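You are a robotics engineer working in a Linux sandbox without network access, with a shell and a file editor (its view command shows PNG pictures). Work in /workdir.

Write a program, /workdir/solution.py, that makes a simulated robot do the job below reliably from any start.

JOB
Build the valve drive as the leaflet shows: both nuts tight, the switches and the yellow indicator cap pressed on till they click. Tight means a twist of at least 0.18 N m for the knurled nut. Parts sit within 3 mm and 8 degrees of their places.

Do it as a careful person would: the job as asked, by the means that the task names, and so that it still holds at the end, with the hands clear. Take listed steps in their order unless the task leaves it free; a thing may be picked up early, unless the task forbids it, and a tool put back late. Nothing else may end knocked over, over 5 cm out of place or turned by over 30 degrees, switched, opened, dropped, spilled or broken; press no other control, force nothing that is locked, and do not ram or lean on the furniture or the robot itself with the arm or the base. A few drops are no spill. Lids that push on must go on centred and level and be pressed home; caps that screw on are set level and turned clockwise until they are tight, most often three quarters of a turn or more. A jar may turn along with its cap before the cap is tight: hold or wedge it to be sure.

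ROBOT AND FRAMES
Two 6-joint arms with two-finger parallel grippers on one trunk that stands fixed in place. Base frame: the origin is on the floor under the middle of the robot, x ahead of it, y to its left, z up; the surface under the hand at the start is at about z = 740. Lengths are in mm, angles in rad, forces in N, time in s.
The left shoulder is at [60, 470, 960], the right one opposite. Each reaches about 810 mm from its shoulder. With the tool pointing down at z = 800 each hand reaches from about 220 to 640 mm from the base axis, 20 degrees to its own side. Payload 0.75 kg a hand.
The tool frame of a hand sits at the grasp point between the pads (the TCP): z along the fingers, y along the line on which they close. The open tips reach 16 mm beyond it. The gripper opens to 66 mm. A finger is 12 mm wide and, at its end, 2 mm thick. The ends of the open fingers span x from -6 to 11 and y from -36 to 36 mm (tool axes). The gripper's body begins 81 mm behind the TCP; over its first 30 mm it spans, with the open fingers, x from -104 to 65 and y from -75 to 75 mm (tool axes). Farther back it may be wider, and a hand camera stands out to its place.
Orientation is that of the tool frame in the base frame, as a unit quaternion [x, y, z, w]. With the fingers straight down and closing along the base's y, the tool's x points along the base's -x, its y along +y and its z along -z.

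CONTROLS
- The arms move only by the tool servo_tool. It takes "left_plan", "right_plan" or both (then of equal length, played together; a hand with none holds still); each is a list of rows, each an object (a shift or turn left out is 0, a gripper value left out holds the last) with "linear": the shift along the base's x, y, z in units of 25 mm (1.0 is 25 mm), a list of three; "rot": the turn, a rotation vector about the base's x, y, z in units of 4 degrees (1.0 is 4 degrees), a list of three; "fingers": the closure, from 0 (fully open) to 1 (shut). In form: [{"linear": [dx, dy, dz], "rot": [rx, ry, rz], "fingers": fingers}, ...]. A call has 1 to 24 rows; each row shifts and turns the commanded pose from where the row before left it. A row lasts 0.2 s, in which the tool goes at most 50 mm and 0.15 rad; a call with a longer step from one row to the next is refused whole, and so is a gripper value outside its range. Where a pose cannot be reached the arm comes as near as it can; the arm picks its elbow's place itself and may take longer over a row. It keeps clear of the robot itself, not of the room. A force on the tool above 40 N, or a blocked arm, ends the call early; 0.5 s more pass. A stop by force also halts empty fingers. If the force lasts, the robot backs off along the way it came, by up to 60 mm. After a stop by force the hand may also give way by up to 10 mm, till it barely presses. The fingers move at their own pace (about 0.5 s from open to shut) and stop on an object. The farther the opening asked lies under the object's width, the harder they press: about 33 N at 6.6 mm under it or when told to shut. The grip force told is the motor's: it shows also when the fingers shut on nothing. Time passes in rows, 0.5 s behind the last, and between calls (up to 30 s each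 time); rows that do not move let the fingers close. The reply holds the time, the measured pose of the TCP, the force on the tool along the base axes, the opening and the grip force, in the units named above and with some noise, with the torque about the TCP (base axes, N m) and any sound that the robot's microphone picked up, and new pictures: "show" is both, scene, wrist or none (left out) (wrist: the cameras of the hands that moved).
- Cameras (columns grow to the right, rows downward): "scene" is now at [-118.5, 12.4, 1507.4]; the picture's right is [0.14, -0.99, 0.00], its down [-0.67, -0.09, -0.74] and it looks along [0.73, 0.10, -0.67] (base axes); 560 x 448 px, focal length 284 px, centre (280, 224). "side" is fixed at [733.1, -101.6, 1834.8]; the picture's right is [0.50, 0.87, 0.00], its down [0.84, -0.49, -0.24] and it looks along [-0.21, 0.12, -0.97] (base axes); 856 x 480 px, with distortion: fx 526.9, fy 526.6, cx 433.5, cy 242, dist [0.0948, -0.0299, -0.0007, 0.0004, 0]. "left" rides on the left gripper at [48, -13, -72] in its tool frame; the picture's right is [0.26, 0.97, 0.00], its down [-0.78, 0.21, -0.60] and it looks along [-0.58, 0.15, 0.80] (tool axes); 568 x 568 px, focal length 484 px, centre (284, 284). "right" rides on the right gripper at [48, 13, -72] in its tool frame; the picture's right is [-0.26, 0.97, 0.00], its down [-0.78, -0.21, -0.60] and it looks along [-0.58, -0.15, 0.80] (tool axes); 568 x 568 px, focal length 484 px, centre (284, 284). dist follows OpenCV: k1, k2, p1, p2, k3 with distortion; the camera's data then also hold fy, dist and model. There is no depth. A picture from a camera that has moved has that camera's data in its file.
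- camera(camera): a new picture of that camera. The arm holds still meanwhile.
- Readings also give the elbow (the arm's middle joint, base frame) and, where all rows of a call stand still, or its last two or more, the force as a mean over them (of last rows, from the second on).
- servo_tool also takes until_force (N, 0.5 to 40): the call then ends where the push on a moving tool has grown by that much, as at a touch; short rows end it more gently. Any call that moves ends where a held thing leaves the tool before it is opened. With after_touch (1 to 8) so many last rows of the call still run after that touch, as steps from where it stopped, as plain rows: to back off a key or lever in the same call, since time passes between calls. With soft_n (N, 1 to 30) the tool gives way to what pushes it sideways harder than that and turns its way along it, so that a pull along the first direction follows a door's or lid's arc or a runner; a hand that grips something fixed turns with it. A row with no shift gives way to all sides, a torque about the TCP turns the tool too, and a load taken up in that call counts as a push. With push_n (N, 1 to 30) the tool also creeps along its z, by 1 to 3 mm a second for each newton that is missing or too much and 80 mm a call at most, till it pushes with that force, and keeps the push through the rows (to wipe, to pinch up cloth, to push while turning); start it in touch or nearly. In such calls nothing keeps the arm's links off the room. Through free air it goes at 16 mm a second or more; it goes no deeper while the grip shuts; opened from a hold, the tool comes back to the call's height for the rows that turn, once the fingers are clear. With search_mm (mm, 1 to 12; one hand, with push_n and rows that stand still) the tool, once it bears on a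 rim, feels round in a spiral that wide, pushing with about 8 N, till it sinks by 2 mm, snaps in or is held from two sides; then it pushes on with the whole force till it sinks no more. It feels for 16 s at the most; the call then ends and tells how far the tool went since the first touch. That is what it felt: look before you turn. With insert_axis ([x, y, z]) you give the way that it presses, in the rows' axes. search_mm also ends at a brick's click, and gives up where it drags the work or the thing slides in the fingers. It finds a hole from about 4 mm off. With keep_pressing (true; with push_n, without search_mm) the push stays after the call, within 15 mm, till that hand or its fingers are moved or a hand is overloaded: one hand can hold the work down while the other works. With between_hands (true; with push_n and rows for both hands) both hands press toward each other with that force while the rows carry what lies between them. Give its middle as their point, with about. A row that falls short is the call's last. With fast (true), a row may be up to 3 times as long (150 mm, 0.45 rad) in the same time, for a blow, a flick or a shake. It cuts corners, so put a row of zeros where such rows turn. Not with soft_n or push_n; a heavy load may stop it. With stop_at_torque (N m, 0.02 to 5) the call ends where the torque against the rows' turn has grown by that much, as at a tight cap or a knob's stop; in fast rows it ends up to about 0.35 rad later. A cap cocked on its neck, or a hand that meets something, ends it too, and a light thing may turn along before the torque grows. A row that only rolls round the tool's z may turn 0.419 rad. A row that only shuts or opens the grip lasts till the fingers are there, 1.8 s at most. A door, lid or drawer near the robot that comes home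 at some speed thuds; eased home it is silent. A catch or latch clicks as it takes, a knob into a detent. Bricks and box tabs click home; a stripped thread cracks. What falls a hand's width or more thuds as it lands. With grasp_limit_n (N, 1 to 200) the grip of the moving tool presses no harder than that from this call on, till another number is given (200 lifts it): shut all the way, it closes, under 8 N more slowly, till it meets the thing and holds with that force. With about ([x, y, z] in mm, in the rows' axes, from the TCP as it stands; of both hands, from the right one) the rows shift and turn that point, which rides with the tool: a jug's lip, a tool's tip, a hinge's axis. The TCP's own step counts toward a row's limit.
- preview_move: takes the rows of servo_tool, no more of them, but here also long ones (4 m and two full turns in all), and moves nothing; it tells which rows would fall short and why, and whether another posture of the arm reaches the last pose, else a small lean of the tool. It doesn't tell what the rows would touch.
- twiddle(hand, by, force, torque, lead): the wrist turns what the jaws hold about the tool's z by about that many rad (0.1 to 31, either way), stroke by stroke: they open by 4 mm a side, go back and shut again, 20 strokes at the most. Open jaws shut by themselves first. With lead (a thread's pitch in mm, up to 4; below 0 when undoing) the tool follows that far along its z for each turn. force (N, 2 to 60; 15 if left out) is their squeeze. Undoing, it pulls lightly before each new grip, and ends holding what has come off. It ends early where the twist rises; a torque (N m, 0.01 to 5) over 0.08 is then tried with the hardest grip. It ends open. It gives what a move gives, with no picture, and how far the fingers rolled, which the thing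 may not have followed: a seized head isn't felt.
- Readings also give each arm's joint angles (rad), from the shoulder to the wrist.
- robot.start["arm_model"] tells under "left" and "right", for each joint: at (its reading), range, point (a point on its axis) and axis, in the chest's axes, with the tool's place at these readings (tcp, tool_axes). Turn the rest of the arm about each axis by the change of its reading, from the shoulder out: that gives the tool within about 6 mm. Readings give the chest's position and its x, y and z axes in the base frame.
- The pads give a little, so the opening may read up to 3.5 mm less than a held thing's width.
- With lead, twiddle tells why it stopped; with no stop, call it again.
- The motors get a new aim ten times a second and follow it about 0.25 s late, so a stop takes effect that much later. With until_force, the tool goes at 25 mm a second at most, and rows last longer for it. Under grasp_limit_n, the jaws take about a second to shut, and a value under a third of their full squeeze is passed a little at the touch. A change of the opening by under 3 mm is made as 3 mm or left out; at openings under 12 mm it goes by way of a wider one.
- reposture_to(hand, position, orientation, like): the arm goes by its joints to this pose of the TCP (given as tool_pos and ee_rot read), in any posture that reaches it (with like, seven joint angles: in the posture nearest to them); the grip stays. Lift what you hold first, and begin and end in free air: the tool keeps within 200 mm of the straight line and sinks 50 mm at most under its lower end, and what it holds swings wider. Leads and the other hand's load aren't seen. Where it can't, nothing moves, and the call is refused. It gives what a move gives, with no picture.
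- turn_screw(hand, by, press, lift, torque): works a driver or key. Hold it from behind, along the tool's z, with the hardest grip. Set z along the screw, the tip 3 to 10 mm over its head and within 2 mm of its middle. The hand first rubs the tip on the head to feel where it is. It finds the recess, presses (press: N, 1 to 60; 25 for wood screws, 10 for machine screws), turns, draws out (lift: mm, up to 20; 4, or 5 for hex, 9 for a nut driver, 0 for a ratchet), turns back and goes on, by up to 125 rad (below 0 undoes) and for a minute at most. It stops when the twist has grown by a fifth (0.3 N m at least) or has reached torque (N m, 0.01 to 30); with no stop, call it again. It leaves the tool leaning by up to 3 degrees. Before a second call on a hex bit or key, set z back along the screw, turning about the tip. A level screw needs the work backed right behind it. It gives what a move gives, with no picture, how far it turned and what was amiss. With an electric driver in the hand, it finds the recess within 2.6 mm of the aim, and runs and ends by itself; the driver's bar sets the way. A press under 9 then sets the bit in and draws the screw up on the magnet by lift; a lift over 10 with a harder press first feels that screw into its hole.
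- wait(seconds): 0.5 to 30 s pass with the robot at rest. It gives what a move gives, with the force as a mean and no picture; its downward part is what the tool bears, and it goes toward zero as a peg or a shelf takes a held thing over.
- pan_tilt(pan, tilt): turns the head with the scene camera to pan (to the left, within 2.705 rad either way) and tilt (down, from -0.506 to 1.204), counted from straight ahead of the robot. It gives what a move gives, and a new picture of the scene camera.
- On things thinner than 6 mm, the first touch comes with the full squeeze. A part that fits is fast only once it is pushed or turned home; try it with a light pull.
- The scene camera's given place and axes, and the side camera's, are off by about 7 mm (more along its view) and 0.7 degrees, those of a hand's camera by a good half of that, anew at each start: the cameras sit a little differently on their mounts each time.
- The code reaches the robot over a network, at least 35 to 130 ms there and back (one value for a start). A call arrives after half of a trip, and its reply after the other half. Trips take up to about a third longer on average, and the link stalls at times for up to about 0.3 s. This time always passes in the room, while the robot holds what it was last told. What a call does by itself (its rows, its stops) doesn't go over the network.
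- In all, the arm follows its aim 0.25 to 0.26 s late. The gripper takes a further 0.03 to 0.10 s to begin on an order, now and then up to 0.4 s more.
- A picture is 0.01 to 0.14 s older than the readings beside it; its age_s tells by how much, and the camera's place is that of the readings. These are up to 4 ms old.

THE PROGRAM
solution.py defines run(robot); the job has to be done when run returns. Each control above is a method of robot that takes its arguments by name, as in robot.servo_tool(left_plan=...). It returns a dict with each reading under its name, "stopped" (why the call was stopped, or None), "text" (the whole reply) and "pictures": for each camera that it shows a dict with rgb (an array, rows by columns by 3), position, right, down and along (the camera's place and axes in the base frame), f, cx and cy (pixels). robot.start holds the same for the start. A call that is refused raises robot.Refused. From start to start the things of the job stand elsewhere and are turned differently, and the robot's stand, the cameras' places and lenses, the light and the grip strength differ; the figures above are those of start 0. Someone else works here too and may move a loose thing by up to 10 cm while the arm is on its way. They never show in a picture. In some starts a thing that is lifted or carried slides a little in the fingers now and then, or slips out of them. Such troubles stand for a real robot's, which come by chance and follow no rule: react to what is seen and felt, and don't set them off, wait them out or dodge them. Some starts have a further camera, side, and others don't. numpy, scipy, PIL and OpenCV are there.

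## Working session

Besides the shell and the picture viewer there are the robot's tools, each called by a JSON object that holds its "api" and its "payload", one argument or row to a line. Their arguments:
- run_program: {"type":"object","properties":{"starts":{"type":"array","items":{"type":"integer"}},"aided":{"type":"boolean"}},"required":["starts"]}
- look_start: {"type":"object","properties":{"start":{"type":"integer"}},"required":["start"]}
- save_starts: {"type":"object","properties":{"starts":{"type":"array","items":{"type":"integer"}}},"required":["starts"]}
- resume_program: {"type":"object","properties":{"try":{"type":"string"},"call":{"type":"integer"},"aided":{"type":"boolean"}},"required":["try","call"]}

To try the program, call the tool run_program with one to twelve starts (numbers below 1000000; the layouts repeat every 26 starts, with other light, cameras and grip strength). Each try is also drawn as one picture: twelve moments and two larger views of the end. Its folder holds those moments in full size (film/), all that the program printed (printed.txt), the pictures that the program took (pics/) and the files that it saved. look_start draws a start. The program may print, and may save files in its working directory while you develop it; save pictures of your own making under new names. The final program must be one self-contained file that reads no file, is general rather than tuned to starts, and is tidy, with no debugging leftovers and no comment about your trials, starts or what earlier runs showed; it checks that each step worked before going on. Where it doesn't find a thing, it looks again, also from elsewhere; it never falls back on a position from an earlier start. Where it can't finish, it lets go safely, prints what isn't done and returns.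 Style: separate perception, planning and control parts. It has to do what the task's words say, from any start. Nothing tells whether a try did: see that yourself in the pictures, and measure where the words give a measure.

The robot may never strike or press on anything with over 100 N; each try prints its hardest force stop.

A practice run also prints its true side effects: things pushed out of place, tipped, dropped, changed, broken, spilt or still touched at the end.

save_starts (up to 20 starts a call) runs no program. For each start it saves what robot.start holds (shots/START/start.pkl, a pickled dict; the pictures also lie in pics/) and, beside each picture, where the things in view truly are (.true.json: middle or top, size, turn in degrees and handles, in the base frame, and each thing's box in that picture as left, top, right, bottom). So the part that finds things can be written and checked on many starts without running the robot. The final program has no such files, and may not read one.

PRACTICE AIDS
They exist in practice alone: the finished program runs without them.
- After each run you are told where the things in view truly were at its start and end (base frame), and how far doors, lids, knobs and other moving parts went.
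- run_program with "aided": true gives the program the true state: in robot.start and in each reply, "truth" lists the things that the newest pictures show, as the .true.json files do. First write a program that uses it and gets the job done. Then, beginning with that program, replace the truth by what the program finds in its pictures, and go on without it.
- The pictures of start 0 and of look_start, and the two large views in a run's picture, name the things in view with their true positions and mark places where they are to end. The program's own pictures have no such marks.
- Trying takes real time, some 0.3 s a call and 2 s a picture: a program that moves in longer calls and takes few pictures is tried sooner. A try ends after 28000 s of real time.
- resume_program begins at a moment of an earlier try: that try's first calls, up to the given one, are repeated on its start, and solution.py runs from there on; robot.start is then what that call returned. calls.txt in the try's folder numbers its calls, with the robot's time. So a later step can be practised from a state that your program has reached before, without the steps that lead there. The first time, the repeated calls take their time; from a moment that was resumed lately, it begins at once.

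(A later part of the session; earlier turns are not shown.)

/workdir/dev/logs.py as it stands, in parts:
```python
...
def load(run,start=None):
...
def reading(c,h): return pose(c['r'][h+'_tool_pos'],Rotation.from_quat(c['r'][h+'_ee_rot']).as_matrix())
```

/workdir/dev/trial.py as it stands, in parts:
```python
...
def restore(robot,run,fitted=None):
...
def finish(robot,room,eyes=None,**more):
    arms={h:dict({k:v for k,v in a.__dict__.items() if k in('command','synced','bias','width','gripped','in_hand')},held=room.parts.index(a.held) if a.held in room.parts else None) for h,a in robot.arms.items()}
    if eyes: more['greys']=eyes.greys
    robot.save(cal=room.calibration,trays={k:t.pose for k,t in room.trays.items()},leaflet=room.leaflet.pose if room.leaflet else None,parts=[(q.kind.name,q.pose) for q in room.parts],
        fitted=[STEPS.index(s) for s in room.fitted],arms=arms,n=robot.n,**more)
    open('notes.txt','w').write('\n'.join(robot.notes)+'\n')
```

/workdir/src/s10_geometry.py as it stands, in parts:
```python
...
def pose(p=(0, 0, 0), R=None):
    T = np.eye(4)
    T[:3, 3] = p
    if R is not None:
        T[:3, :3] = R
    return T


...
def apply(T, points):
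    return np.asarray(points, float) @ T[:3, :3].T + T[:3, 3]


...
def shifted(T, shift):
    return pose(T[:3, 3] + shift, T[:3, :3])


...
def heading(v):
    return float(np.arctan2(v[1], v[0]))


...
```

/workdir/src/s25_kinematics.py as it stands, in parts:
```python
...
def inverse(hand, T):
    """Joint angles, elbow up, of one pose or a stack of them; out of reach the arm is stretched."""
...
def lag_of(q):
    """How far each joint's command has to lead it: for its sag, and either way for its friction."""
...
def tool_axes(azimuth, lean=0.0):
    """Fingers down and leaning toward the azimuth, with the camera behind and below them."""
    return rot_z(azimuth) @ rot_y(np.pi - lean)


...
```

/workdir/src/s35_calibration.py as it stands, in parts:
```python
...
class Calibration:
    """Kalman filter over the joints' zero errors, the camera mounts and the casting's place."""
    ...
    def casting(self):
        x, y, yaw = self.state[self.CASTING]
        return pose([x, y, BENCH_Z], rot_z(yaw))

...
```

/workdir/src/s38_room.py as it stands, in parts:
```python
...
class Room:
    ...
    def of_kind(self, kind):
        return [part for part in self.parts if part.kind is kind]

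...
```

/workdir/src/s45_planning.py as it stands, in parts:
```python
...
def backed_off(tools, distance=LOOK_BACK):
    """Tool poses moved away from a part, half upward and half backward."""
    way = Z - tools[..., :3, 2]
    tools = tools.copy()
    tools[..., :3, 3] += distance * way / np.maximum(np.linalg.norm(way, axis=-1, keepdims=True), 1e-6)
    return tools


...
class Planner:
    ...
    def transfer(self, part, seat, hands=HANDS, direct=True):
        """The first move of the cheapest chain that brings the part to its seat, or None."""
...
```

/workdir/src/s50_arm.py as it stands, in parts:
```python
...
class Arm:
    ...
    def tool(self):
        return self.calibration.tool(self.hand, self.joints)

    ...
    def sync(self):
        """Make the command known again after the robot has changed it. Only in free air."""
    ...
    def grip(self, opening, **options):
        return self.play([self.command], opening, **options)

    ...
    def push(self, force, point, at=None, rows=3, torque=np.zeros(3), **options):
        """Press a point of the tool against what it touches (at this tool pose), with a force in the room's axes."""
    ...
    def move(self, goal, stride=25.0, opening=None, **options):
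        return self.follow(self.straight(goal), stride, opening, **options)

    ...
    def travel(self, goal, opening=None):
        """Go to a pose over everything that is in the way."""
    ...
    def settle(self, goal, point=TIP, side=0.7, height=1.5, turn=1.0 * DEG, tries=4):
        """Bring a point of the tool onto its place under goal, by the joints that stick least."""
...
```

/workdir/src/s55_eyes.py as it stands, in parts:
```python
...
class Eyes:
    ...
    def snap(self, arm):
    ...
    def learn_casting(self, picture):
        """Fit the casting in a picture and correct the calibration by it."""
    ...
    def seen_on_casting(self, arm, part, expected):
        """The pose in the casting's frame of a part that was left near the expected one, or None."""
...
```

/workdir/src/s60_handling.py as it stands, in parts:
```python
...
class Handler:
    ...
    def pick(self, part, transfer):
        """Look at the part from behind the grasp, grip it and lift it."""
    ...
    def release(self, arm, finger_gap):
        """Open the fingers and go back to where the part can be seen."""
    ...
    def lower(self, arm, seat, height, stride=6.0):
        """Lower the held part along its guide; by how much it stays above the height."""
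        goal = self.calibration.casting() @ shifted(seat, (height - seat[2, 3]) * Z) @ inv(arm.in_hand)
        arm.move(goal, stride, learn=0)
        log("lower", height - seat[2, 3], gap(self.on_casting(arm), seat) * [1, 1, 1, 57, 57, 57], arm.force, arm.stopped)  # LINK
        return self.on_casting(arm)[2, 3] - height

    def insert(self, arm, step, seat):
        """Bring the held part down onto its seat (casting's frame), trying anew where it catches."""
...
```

```bash
cd /workdir && grep -v "in hand\|casting True" runs/021_start2/notes.txt | cut -c1-330  | sed 's/  */ /g'
```

```text
235 309s == switch right True lean 35 [12.6 0. 21.6] 12
237 312s look [ 0.7 -0.6 2.1 0.8 -0.5 0.5] 0.80
239 316s at grasp [-0.1 0.1 0.7 -0.3 -0.1 0. ]
240 317s closed 11.40 12 [ 0.2 -0.1 0.4 -0.3 -0.4 0.3]
246 326s aim True [-0.7 -0.6 15.1 -0.4 0.3 -0.2]
247 328s lower 5.20 [-0.2 -1.4 8.5 0.1 -0.1 -0.2] [2. 4.2 5. ] None
248 329s lower 2.20 [ 0.3 0.1 5.7 -0.1 -0.4 0.1] [-4.3 -5.7 2.8] None
249 330s lower -0.80 [-0. 0.4 3.4 0.2 -0.1 -0. ] [-2.7 -3.9 3. ] None
250 332s push_n 10 [ 2.6 1.5 1.8 0.6 -0.9 -0.1] [-2.6 -4.7 13.2] 11.00 []
251 334s push_n 16 [ 3. 1.5 1.3 0.7 -1.1 -0.3] [ -6.8 -11.4 18.2] 11.00 []
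252 336s push_n 22 [ 3.7 1.3 1. 0.8 -1.5 -0.5] [ -8.3 -12.5 22.9] 11.00 []
253 338s push_n 30 [ 4.6 1.4 0.8 0.8 -1.8 -0.5] [ 0.1 -0.9 5.8] 11.00 stopped in row 6 (right hand): the force on the tool passed its limit at 45 N (the reading []
257 342s seen [ 1.5 1.2 3.1 0.1 -0. 0.8]
257 342s truth [('limit switch', [437.0, 130.0, 832.0], 43.0, [822.0, 841.0])]
257 342s == green cam left True lean 32 [-4.9 -2.8 23.2] 27.20
262 355s look [ 0.8 1.1 -3.7 0.3 0. 1.4] 0.80
267 362s SETBACK the fingers did not get round the green cam
267 362s == green cam left True lean 32 [-4.9 -2.8 23.2] 27.20
269 364s look [ 0.6 -0.8 -0.7 -0.5 -0.1 0.4] 0.80
274 370s SETBACK the fingers did not get round the green cam
274 370s == green cam left True lean 32 [-4.9 -2.8 23.2] 27.20
276 371s look [-0.1 0.2 0.2 0.2 -0.1 0.3] 0.80
279 375s at grasp [-0.1 -1.1 0.7 0.8 0.4 -0.1]
280 376s closed 25.50 27.20 [-0.4 -0.7 0.8 1. 0.5 -0.3]
288 387s aim True [-0.8 -0.3 33.8 -0. 0.1 0.1]
289 389s lower 26.70 [-0.4 -2.8 28.9 -0.4 -0. -0.3] [ 1.8 -3.7 9.4] None
290 390s lower 23.70 [-0.2 -3.4 28.8 -0.6 -0.3 -0.6] [ 0.9 -3.9 12.3] None
294 393s seen None
294 393s truth [('switch cam', [451.0, 150.0, 832.0], -39.0, [814.0, 850.0]), ('limit switch', [437.0, 130.0, 832.0], 40.0, [822.0, 841.0])]
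294 393s == orange cam left True lean 20 [ 0.8 -1.3 23. ] 23.00
296 398s look [ 0.3 0.6 -1.9 -1. -0.9 -0.8] 0.84
301 405s SETBACK the fingers did not get round the orange cam
301 405s == orange cam left True lean 20 [ 0.8 -1.3 23. ] 23.00
303 406s look [ 0.2 0. 0. -0.1 -0.1 -0.6] 0.84
308 413s SETBACK the fingers did not get round the orange cam
308 413s == orange cam left True lean 20 [ 0.8 -1.3 23. ] 23.00
310 414s look [-0. -0.1 0.1 0. -0. 0.3] 0.84
315 421s SETBACK the fingers did not get round the orange cam
315 421s == orange cam left True lean 20 [ 0.8 -1.3 23. ] 23.00
317 422s look [ 0.2 -0. -0.4 -0.2 0.2 0.1] 0.84
321 428s at grasp [ 0.9 -0.2 -0.6 0.2 0.2 0. ]
322 429s closed 21.70 23.00 [-0.5 0.9 -0.8 0.7 0.4 -0.1]
331 441s aim True [-0.5 -0.8 24.8 0. -0.1 -0.1]
332 443s lower 17.70 [ 0.2 -2.1 19.2 -0.2 -0.1 -0. ] [-0.6 0.9 6.3] None
333 444s lower 14.70 [ 0.3 -2.2 14.2 -0.4 -0.2 0.1] [ 13. -11. -0.8] None
334 445s lower 11.70 [-0. -2. 11.6 -0.6 -0.2 0.1] [ 14.3 -10.8 1.2] None
335 447s lower 3.70 [ 0.3 -2.6 10.7 -0.8 -0.1 -0.2] [-7.3 5.1 14.5] None
339 451s seen [ 0.2 0. -9.6 0.2 -0. 1.8]
339 451s truth [('switch cam', [449.0, 146.0, 831.0], -25.0, [814.0, 849.0]), ('switch cam', [452.0, 162.0, 825.0], 45.0, [821.0, 830.0]), ('limit switch', [436.0, 129.0, 832.0], 42.0, [822.0, 841.0])]
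339 451s == indicator cap right False lean 0 [-2.1 3.6 22.5] 26
343 464s SETBACK the indicator cap is not where it was
343 464s == indicator cap right False lean 0 [-3. 3. 22.5] 26
345 473s SETBACK the indicator cap is not where it was
345 473s == indicator cap right False lean 0 [-3. 3. 22.5] 26
347 481s SETBACK the indicator cap is not where it was
347 481s == indicator cap right False lean 0 [-3. 3. 22.5] 26
349 488s SETBACK the indicator cap is not where it was
```

```bash
cd /workdir && cat > solution.py <<'E'
import sys; sys.path.insert(0,'/workdir/dev')
from trial import *
def run(robot):
    robot,room,planner,arms,eyes,log=restore(robot,'014_start2',range(8)); H=Handler(eyes); cal=room.calibration
    S=[1,1,1,57,57,57]
    def extra(arm): return [l[:150] for l in arm.text.split('\n') if not l.startswith(('left','right','chest','head','time','stop'))]
    def truth(arm):
        log('truth',[(t['name'],t['centre'],t['yaw'],t['foot_top_z']) for t in robot.now if 820<t['centre'][2]<860])
    try:
        step=STEPS[10]; part=sorted(room.of_kind(step.kind),key=lambda p:-p.pose[2,2])[0]
        tr=planner.transfer(part,cal.casting()@step.seat,hands=HANDS); seat=inv(cal.casting())@tr.goal
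        H.pick(part,tr); arm=arms[tr.hand]
        H.aim(arm,step,seat,0*X)
        for h in (86,82,79): H.lower(arm,seat,h,3)
        H.release(arm,RELEASE_GAP); T=eyes.seen_on_casting(arm,part,seat); log('seen',None if T is None else gap(T,seat)*S); truth(arm); room.fit(step,part)
        arm=eyes.use('left'); P=apply(cal.casting(),[13,-16.3,PLATE_TOP+16.7+1.5]); R=tool_axes(heading(cal.casting()[:3,1])+np.pi); T=pose(P-R@TIP,R)
        arm.travel(backed_off(T),40); eyes.learn_casting(eyes.snap(arm)); truth(arm)
        P=apply(cal.casting(),[13,-16.3,PLATE_TOP+16.7+1.5]); T=pose(P-R@TIP,R)
        arm.move(shifted(T,8*Z),10,opening=14); arm.settle(shifted(T,6*Z),side=1,height=2.5); arm.move(shifted(T,-1*Z),4,learn=0)
        def show(tag): log(tag,apply(inv(cal.casting())@arm.tool,TIP),arm.force,arm.opening,(arm.stopped or '')[:90],extra(arm))
        show('touch')
        for f in (5,10,15,20,25,30,34,38,42):
            arm.push(-f*Z,TIP,rows=2); show('push %d'%f)
            if arm.stopped or extra(arm): break
        arm.move(backed_off(T),14,learn=0); arm.grip(40); eyes.snap(arm); truth(arm); arm.sync()
        if not extra(arm):
            arm.move(shifted(T,8*Z),10,opening=14); arm.settle(shifted(T,6*Z),side=1,height=2.5); arm.move(shifted(T,-1*Z),4,learn=0)
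            arm.push(-20*Z,TIP,rows=2); show('20'); arm.push(-62*Z,TIP,rows=1); show('62')
            arm.move(backed_off(T),14,learn=0); arm.grip(40); eyes.snap(arm); truth(arm)
    except Exception: print(traceback.format_exc()[-700:])
    finish(robot,room,eyes)
E
```

```text
(no output)
```

{"api": "resume_program", "payload": {
  "try": "014_start2",
  "call": 235,
  "aided": true
}}

```text
start 2: the program ran to its end; ended at 366 s after 41 calls; force stops 0; side effects: vd switch0 is still touched; picture: runs/022_start2/film.png
truly, at the start (base frame, mm): valve drive casting middle [416.0, 132.0, 788.0], turned 42.0 degrees; drive motor middle [431.0, 496.0, 759.0], turned -103.0 degrees; small gear middle [382.0, 415.0, 752.0], turned -26.0 degrees; medium gear middle [353.0, 349.0, 752.0], turned 23.0 degrees; large gear middle [433.0, 554.0, 747.0], turned -72.0 degrees; output wheel middle [305.0, 552.0, 774.0], turned 162.0 degrees; top plate middle [524.0, -161.0, 757.0], turned 158.0 degrees; spacer sleeve middle [438.0, 302.0, 771.0], turned 4.0 degrees; switch cam middle [421.0, -110.0, 749.0], turned -76.0 degrees; spacer sleeve middle [426.0, 379.0, 771.0], turned 27.0 degrees; switch cam middle [437.0, -59.0, 749.0], turned -174.0 degrees; knurled nut middle [473.0, -303.0, 747.0], turned -129.0 degrees; limit switch middle [345.0, -177.0, 754.0], turned -90.0 degrees; knurled nut middle [333.0, -134.0, 752.0], turned -163.0 degrees; limit switch middle [384.0, -144.0, 751.0], turned 80.0 degrees; indicator cap middle [392.0, -296.0, 747.0], turned 116.0 degrees
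truly, at the end (base frame, mm): valve drive casting middle [416.0, 132.0, 788.0], turned 42.0 degrees; small gear middle [391.0, 109.0, 793.0], turned 40.0 degrees; medium gear middle [408.0, 125.0, 800.0], turned 101.0 degrees; output wheel middle [450.0, 163.0, 817.0], turned -169.0 degrees; top plate middle [415.0, 132.0, 823.0], turned 42.0 degrees; switch cam middle [421.0, -110.0, 749.0], turned -76.0 degrees; switch cam middle [437.0, -59.0, 749.0], turned -174.0 degrees; knurled nut middle [473.0, -303.0, 747.0], turned -129.0 degrees; limit switch middle [436.0, 129.0, 830.0], turned 42.0 degrees; knurled nut middle [333.0, -134.0, 752.0], turned -163.0 degrees; limit switch middle [384.0, -144.0, 751.0], turned 80.0 degrees; indicator cap middle [392.0, -296.0, 747.0], turned 116.0 degrees; valve drive leaflet middle [721.0, 163.0, 873.0], turned -93.0 degrees; drive fittings tray middle [415.0, -150.0, 747.0], turned -90.0 degrees; gear tray middle [415.0, 410.0, 750.0], turned -90.0 degrees
r/src/s50_arm.py", line 146, in push
    return self.play(commands + commands[-1:], **options)
           ~~~~~~~~~^^^^^^^^^^^^^^^^^^^^^^^^^^^^^^^^^^^^^
  File "/workdir/src/s50_arm.py", line 73, in play
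    self.take(self.robot.servo_tool(**{self.hand + "_plan": rows}, **options))
              ~~~~~~~~~~~~~~~~~~~~~^^^^^^^^^^^^^^^^^^^^^^^^^^^^^^^^^^^^^^^^^^
  File "/workdir/dev/rig.py", line 23, in g
    r=f(**kw); s.n+=1; s.note(r); s.last=r
           ~~~~~~~~~~~~^^
Refused: row 1 steps farther than a row can; nothing moved
```

```bash
cd /workdir && grep -v "in hand\|casting True" runs/022_start2/notes.txt | cut -c1-330  | sed 's/  */ /g'
```

```text
237 313s look [ 0.5 -0.2 2.9 0.2 -0.7 0.4] 0.80
240 317s at grasp [-0.2 -0.4 0.1 -0. 0.2 -0. ]
241 318s closed 11.00 12 [-0.1 -0.5 0.1 -0. 0.2 -0. ]
249 330s aim True [-0.1 0.2 11.9 0.1 -0.3 -0.1]
250 331s lower 5.20 [-0.2 0.6 9.1 0.1 -0.2 0. ] [ -6.7 -12.5 1.5] None
251 332s lower 1.20 [ 1.9 -0.3 6.8 -0. -0.9 0.2] [4.3 9.3 7.9] None
252 334s lower -1.80 [ 2.1 -0.5 6.7 -0.1 -0.6 0. ] [2.9 7.5 7.8] None
256 337s seen [ 0.9 -0.1 2.6 -0.3 -0. 0.1]
256 337s truth [('top plate', [415.0, 131.0, 822.0], 42.0, [816.0, 829.0]), ('limit switch', [437.0, 129.0, 832.0], 42.0, [822.0, 841.0])]
260 348s truth [('top plate', [415.0, 131.0, 822.0], 42.0, [816.0, 829.0]), ('limit switch', [437.0, 129.0, 832.0], 42.0, [822.0, 841.0])]
263 352s touch [ 13. -17.2 99.2] [ 0.5 -0.9 4.3] 14.10 []
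264 353s push 5 [ 13. -16.9 98.2] [-1. 1.4 7.7] 14.10 []
265 354s push 10 [ 12.9 -17.4 97.7] [-0.5 0.8 15.4] 14.10 []
266 355s push 15 [ 13. -18. 97.4] [ 1.7 -1.2 20.2] 14.10 []
267 356s push 20 [ 12.9 -18.9 96.6] [ 4.8 -5. 23.8] 14.10 []
268 358s push 25 [ 12.9 -20.3 96.1] [ 7.7 -7. 30. ] 14.10 ['heard: snap']
271 361s truth [('top plate', [415.0, 132.0, 822.0], 42.0, [816.0, 829.0]), ('limit switch', [436.0, 130.0, 831.0], 42.0, [821.0, 840.0])]
275 366s 20 [ 13. -16.7 97.4] [ 4. -4.7 22.2] 14.10 []
```

```bash
cd /workdir
cat > tools/calls.py <<'E'
import sys; sys.path.insert(0,'/workdir/dev')
from logs import *
D=load(int(sys.argv[1]),int(sys.argv[2])); a,b=int(sys.argv[3]),int(sys.argv[4]); cal=Calibration(); prev={}
for c in D['calls']:
    for h in HANDS:
        if h+'_plan' in c['kw'] or c['kw'].get('hand')==h:
            q=inverse(h,reading(c,h)); cal.state=c['state']; T=cal.tool(h,q); lead=inverse(h,c['cmd'][h])-q-lag_of(q)[0]
            if a<=c['n']<=b:
                print(c['n'],h[0],'%-8s'%[s for s in c['stack'] if s not in('play','follow','move','<genexpr>','g')][0][:8],len(c['kw'].get(h+'_plan',[])),'tip',apply(T,TIP),'dq',np.round((q-prev.get(h,q))*1e3).astype(int),'lead',np.round(lead*1e3).astype(int),'F',np.round(c['r'][h+'_force']).astype(int),c['r'][h+'_gripper_width'],(c['r']['stopped'] or '')[:70],c['r'].get('heard',''))
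            prev[h]=q
    if c['name']=='camera' and a<=c['n']<=b: print(c['n'],'camera',c['stack'][3:5])
print(q.round(2))
E
python3 tools/calls.py 21 2 261 280 | sed 's/  */ /g'; python3 tools/calls.py 21 2 295 322| sed 's/  */ /g'
```

```text
261 l travel 20 tip [ 408.5 -110.1 792. ] dq [0 0 0 0 0 0] lead [ -8 -20 68 15 -48 -19] F [-8 12 4] 66.1 
262 camera ['inspect', 'pick']
263 l pick 4 tip [ 416.1 -108.2 778.4] dq [ -7 29 -8 -15 -29 25] lead [ -4 -12 64 -4 -33 5] F [ 1 -2 3] 36.1 
264 l pick 4 tip [ 419.9 -114. 750. ] dq [ 1 87 -76 -5 -11 8] lead [ 3 -9 46 0 -34 -1] F [-8 13 3] 36.1 
265 l settle 3 tip [ 416.4 -113.6 751.2] dq [ 4 0 -11 -5 29 5] lead [ -1 -33 45 4 -25 -5] F [-2 4 -3] 36.1 
266 l settle 1 tip [ 418.7 -115.3 756.8] dq [ -2 0 -18 1 13 -3] lead [ -4 -30 52 3 -35 -1] F [-1 2 -1] 36.1 
267 l pick 4 tip [ 412.3 -102.7 790.6] dq [ -2 -139 167 8 -41 -8] lead [ -5 -34 37 5 -24 -4] F [ 10 -14 -5] 36.1 
268 l travel 1 tip [ 413.1 -102.3 790.9] dq [-1 -2 3 0 -4 6] lead [ -4 -34 36 -5 -22 -3] F [ 6 -8 -5] 66.1 
269 camera ['inspect', 'pick']
270 l pick 3 tip [ 417.4 -107.6 779.7] dq [ 0 41 -37 -1 -17 4] lead [ -3 -7 37 7 -30 -9] F [-4 7 2] 36.1 
271 l pick 4 tip [ 419. -116.8 751.5] dq [ 4 88 -75 10 -22 -8] lead [ 0 -4 30 -5 -18 0] F [-8 13 3] 36.1 
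272 l settle 2 tip [ 418.1 -113.3 752.1] dq [ -2 3 -20 -6 46 2] lead [ -5 -7 39 -1 -22 -2] F [-9 14 2] 36.1 
273 l settle 1 tip [ 420.3 -115.6 755.6] dq [ 0 5 -21 -7 10 10] lead [ -4 -12 52 2 -34 -6] F [-9 14 2] 36.1 
274 l pick 5 tip [ 415.2 -103.3 790.6] dq [ -5 -135 154 14 -31 -14] lead [ -1 -40 47 -4 -30 1] F [ 9 -15 -5] 36.1 
275 l travel 1 tip [ 416.3 -102.7 791.4] dq [ 0 -4 6 -10 -7 8] lead [ 4 -38 44 -3 -26 -2] F [ 8 -12 -4] 66.1 
276 camera ['inspect', 'pick']
277 l pick 3 tip [ 416.2 -109.2 782.4] dq [ 7 36 -38 -10 -5 12] lead [ 1 -5 34 -5 -25 0] F [-7 12 3] 36.1 
278 l pick 4 tip [ 419.5 -116.2 753.1] dq [ 3 89 -77 -6 -14 8] lead [ 0 -4 30 0 -19 -6] F [-7 12 4] 36.1 
279 l settle 2 tip [ 417. -111.9 749.4] dq [ 0 7 -15 -7 43 4] lead [ -5 -11 47 7 -28 -9] F [-10 14 3] 36.1 
280 l grip 1 tip [ 416.6 -111.5 749.5] dq [-1 0 -1 4 5 -6] lead [ -4 -11 48 3 -33 -3] F [-9 14 3] 25.5 
[ 1.2 0.7 1.1 -0.4 1.4 1.8]
295 l travel 18 tip [429.8 -59.1 795.7] dq [ 61 381 -439 480 -426 -1801] lead [ 2 -5 33 -2 -25 -4] F [-8 11 2] 65.7 
296 camera ['inspect', 'pick']
297 l pick 3 tip [431.7 -60.6 784.1] dq [ -5 0 47 11 -78 -24] lead [ -3 -6 44 -4 -20 2] F [ 2 -2 3] 31.5 
298 l pick 5 tip [434. -64.8 752.6] dq [ 1 79 -50 -4 -27 5] lead [ 2 -1 25 -7 -19 0] F [-8 13 4] 31.5 
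299 l settle 2 tip [431. -60. 748.] dq [ 0 5 -1 0 24 -3] lead [ 1 -8 39 -7 -23 2] F [-9 14 3] 31.5 
300 l settle 2 tip [434. -63.8 750.4] dq [ 0 3 -10 -3 -13 -3] lead [ 1 -11 40 -5 -19 5] F [ 2 -4 1] 31.5 
301 l pick 5 tip [427.3 -57. 789.8] dq [ 1 -106 73 8 39 1] lead [ 3 -42 50 -6 -19 5] F [ 10 -14 -4] 31.5 
302 l travel 1 tip [428.4 -56.8 790.2] dq [ 0 -1 1 -5 -3 4] lead [ 2 -44 51 -7 -30 3] F [ 9 -14 -5] 65.7 
303 camera ['inspect', 'pick']
304 l pick 4 tip [428. -56.8 774.4] dq [ -1 26 3 4 -26 -12] lead [ -5 -9 40 0 -25 -3] F [-7 11 3] 31.5 
305 l pick 4 tip [435.5 -67. 754.2] dq [ -3 84 -94 8 -7 -6] lead [ -4 -16 60 -8 -44 3] F [-9 12 4] 31.5 
306 l settle 2 tip [434.2 -60.8 752.2] dq [ -1 -1 3 -10 26 4] lead [ -3 -15 44 -1 -23 -2] F [-2 4 0] 31.5 
307 l settle 2 tip [433.8 -63.7 752.7] dq [ 2 2 -3 5 -8 -4] lead [ 4 -17 52 -5 -32 4] F [-3 6 2] 31.5 
308 l pick 5 tip [426.4 -56.1 789. ] dq [ 3 -118 111 -3 1 7] lead [ 1 -40 43 -3 -15 1] F [ 11 -16 -4] 31.5 
309 l travel 1 tip [427.9 -57.5 789.8] dq [ -2 -3 6 4 -16 -4] lead [ -4 -38 37 -4 -13 1] F [ 11 -16 -5] 65.7 
310 camera ['inspect', 'pick']
311 l pick 3 tip [431.7 -61.3 783.1] dq [ -2 38 -52 1 16 3] lead [ -2 -12 47 -12 -27 9] F [-9 13 2] 31.5 
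312 l pick 4 tip [435.1 -67.5 754.7] dq [ 2 81 -62 -6 -21 11] lead [ 2 -17 59 -9 -41 0] F [-8 11 3] 31.5 
313 l settle 2 tip [433.3 -64.1 755.3] dq [ 0 2 -12 0 34 -9] lead [ 2 -19 63 -9 -35 5] F [-10 14 3] 31.5 
314 l settle 1 tip [433.7 -65.3 755.6] dq [ 1 -1 2 0 -8 3] lead [ 1 -19 58 -7 -35 3] F [-6 10 2] 31.5 
315 l pick 5 tip [428.9 -58.4 790.5] dq [ 0 -112 106 -1 -8 3] lead [ 1 -45 55 -5 -26 2] F [ 10 -16 -4] 31.5 
316 l travel 1 tip [427.7 -56.3 789.6] dq [ 0 0 1 0 11 -3] lead [ 1 -47 56 -6 -23 3] F [ 10 -14 -5] 65.7 
317 camera ['inspect', 'pick']
318 l pick 3 tip [431.8 -61.3 784.6] dq [ -1 21 -19 -1 -23 3] lead [ -5 -5 34 2 -26 -1] F [-8 12 3] 31.5 
319 l pick 4 tip [435.1 -64.7 754.3] dq [ -3 75 -44 7 -29 -4] lead [ -3 0 28 -3 -22 3] F [-9 11 3] 31.5 
320 l settle 2 tip [433.8 -63.1 751.8] dq [ 0 11 -18 1 26 0] lead [ 4 -7 44 -4 -31 2] F [-10 14 2] 31.5 
321 l settle 1 tip [433.3 -62.5 748.5] dq [ 0 2 8 0 -10 -1] lead [ 4 -9 45 -8 -21 3] F [ 2 -2 1] 31.5 
322 l grip 1 tip [431.8 -61.3 748.3] dq [ 1 0 -2 -2 12 0] lead [ 3 -9 47 -6 -32 3] F [-9 14 3] 21.7 
[ 1.2 0.7 1.1 -0.4 1.4 1.8]
```

```bash
cd /workdir; ls; wc -l src/* dev/*.py tools/*.py; cat solution.py
```

```text
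dev
pics
runs
shots
solution.py
src
start0
tools
      0 src/__pycache__
    234 src/s10_geometry.py
    198 src/s20_models.py
     87 src/s22_job.py
     76 src/s25_kinematics.py
    264 src/s30_tracking.py
     86 src/s35_calibration.py
     89 src/s38_room.py
     44 src/s40_finding.py
    197 src/s42_spotting.py
    231 src/s45_planning.py
    207 src/s50_arm.py
    227 src/s55_eyes.py
    136 src/s60_handling.py
     28 dev/data.py
     35 dev/kin.py
     19 dev/logs.py
     46 dev/rig.py
     23 dev/simple.py
     20 dev/survey_data.py
     29 dev/trial.py
     54 dev/viz.py
      9 tools/an1.py
     21 tools/an_ctl.py
     17 tools/an_ctl2.py
     14 tools/an_err.py
     30 tools/an_err2.py
     12 tools/calls.py
     39 tools/fit_cast.py
     38 tools/fit_fingers.py
     77 tools/fit_parts.py
     25 tools/lagfit.py
     17 tools/lagplot.py
     22 tools/lags.py
     10 tools/layouts.py
     17 tools/mont.py
     37 tools/plan_test.py
     20 tools/reach.py
     19 tools/spot_test.py
     17 tools/spot_view.py
     14 tools/stiff.py
   2785 total
import sys; sys.path.insert(0,'/workdir/dev')
from trial import *
def run(robot):
    robot,room,planner,arms,eyes,log=restore(robot,'014_start2',range(8)); H=Handler(eyes); cal=room.calibration
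    S=[1,1,1,57,57,57]
    def extra(arm): return [l[:150] for l in arm.text.split('\n') if not l.startswith(('left','right','chest','head','time','stop'))]
    def truth(arm):
        log('truth',[(t['name'],t['centre'],t['yaw'],t['foot_top_z']) for t in robot.now if 820<t['centre'][2]<860])
    try:
        step=STEPS[10]; part=sorted(room.of_kind(step.kind),key=lambda p:-p.pose[2,2])[0]
        tr=planner.transfer(part,cal.casting()@step.seat,hands=HANDS); seat=inv(cal.casting())@tr.goal
        H.pick(part,tr); arm=arms[tr.hand]
        H.aim(arm,step,seat,0*X)
        for h in (86,82,79): H.lower(arm,seat,h,3)
        H.release(arm,RELEASE_GAP); T=eyes.seen_on_casting(arm,part,seat); log('seen',None if T is None else gap(T,seat)*S); truth(arm); room.fit(step,part)
        arm=eyes.use('left'); P=apply(cal.casting(),[13,-16.3,PLATE_TOP+16.7+1.5]); R=tool_axes(heading(cal.casting()[:3,1])+np.pi); T=pose(P-R@TIP,R)
        arm.travel(backed_off(T),40); eyes.learn_casting(eyes.snap(arm)); truth(arm)
        P=apply(cal.casting(),[13,-16.3,PLATE_TOP+16.7+1.5]); T=pose(P-R@TIP,R)
        arm.move(shifted(T,8*Z),10,opening=14); arm.settle(shifted(T,6*Z),side=1,height=2.5); arm.move(shifted(T,-1*Z),4,learn=0)
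        def show(tag): log(tag,apply(inv(cal.casting())@arm.tool,TIP),arm.force,arm.opening,(arm.stopped or '')[:90],extra(arm))
        show('touch')
        for f in (5,10,15,20,25,30,34,38,42):
            arm.push(-f*Z,TIP,rows=2); show('push %d'%f)
            if arm.stopped or extra(arm): break
        arm.move(backed_off(T),14,learn=0); arm.grip(40); eyes.snap(arm); truth(arm); arm.sync()
        if not extra(arm):
            arm.move(shifted(T,8*Z),10,opening=14); arm.settle(shifted(T,6*Z),side=1,height=2.5); arm.move(shifted(T,-1*Z),4,learn=0)
            arm.push(-20*Z,TIP,rows=2); show('20'); arm.push(-62*Z,TIP,rows=1); show('62')
            arm.move(backed_off(T),14,learn=0); arm.grip(40); eyes.snap(arm); truth(arm)
    except Exception: print(traceback.format_exc()[-700:])
    finish(robot,room,eyes)wc: src/__pycache__: Is a directory
```

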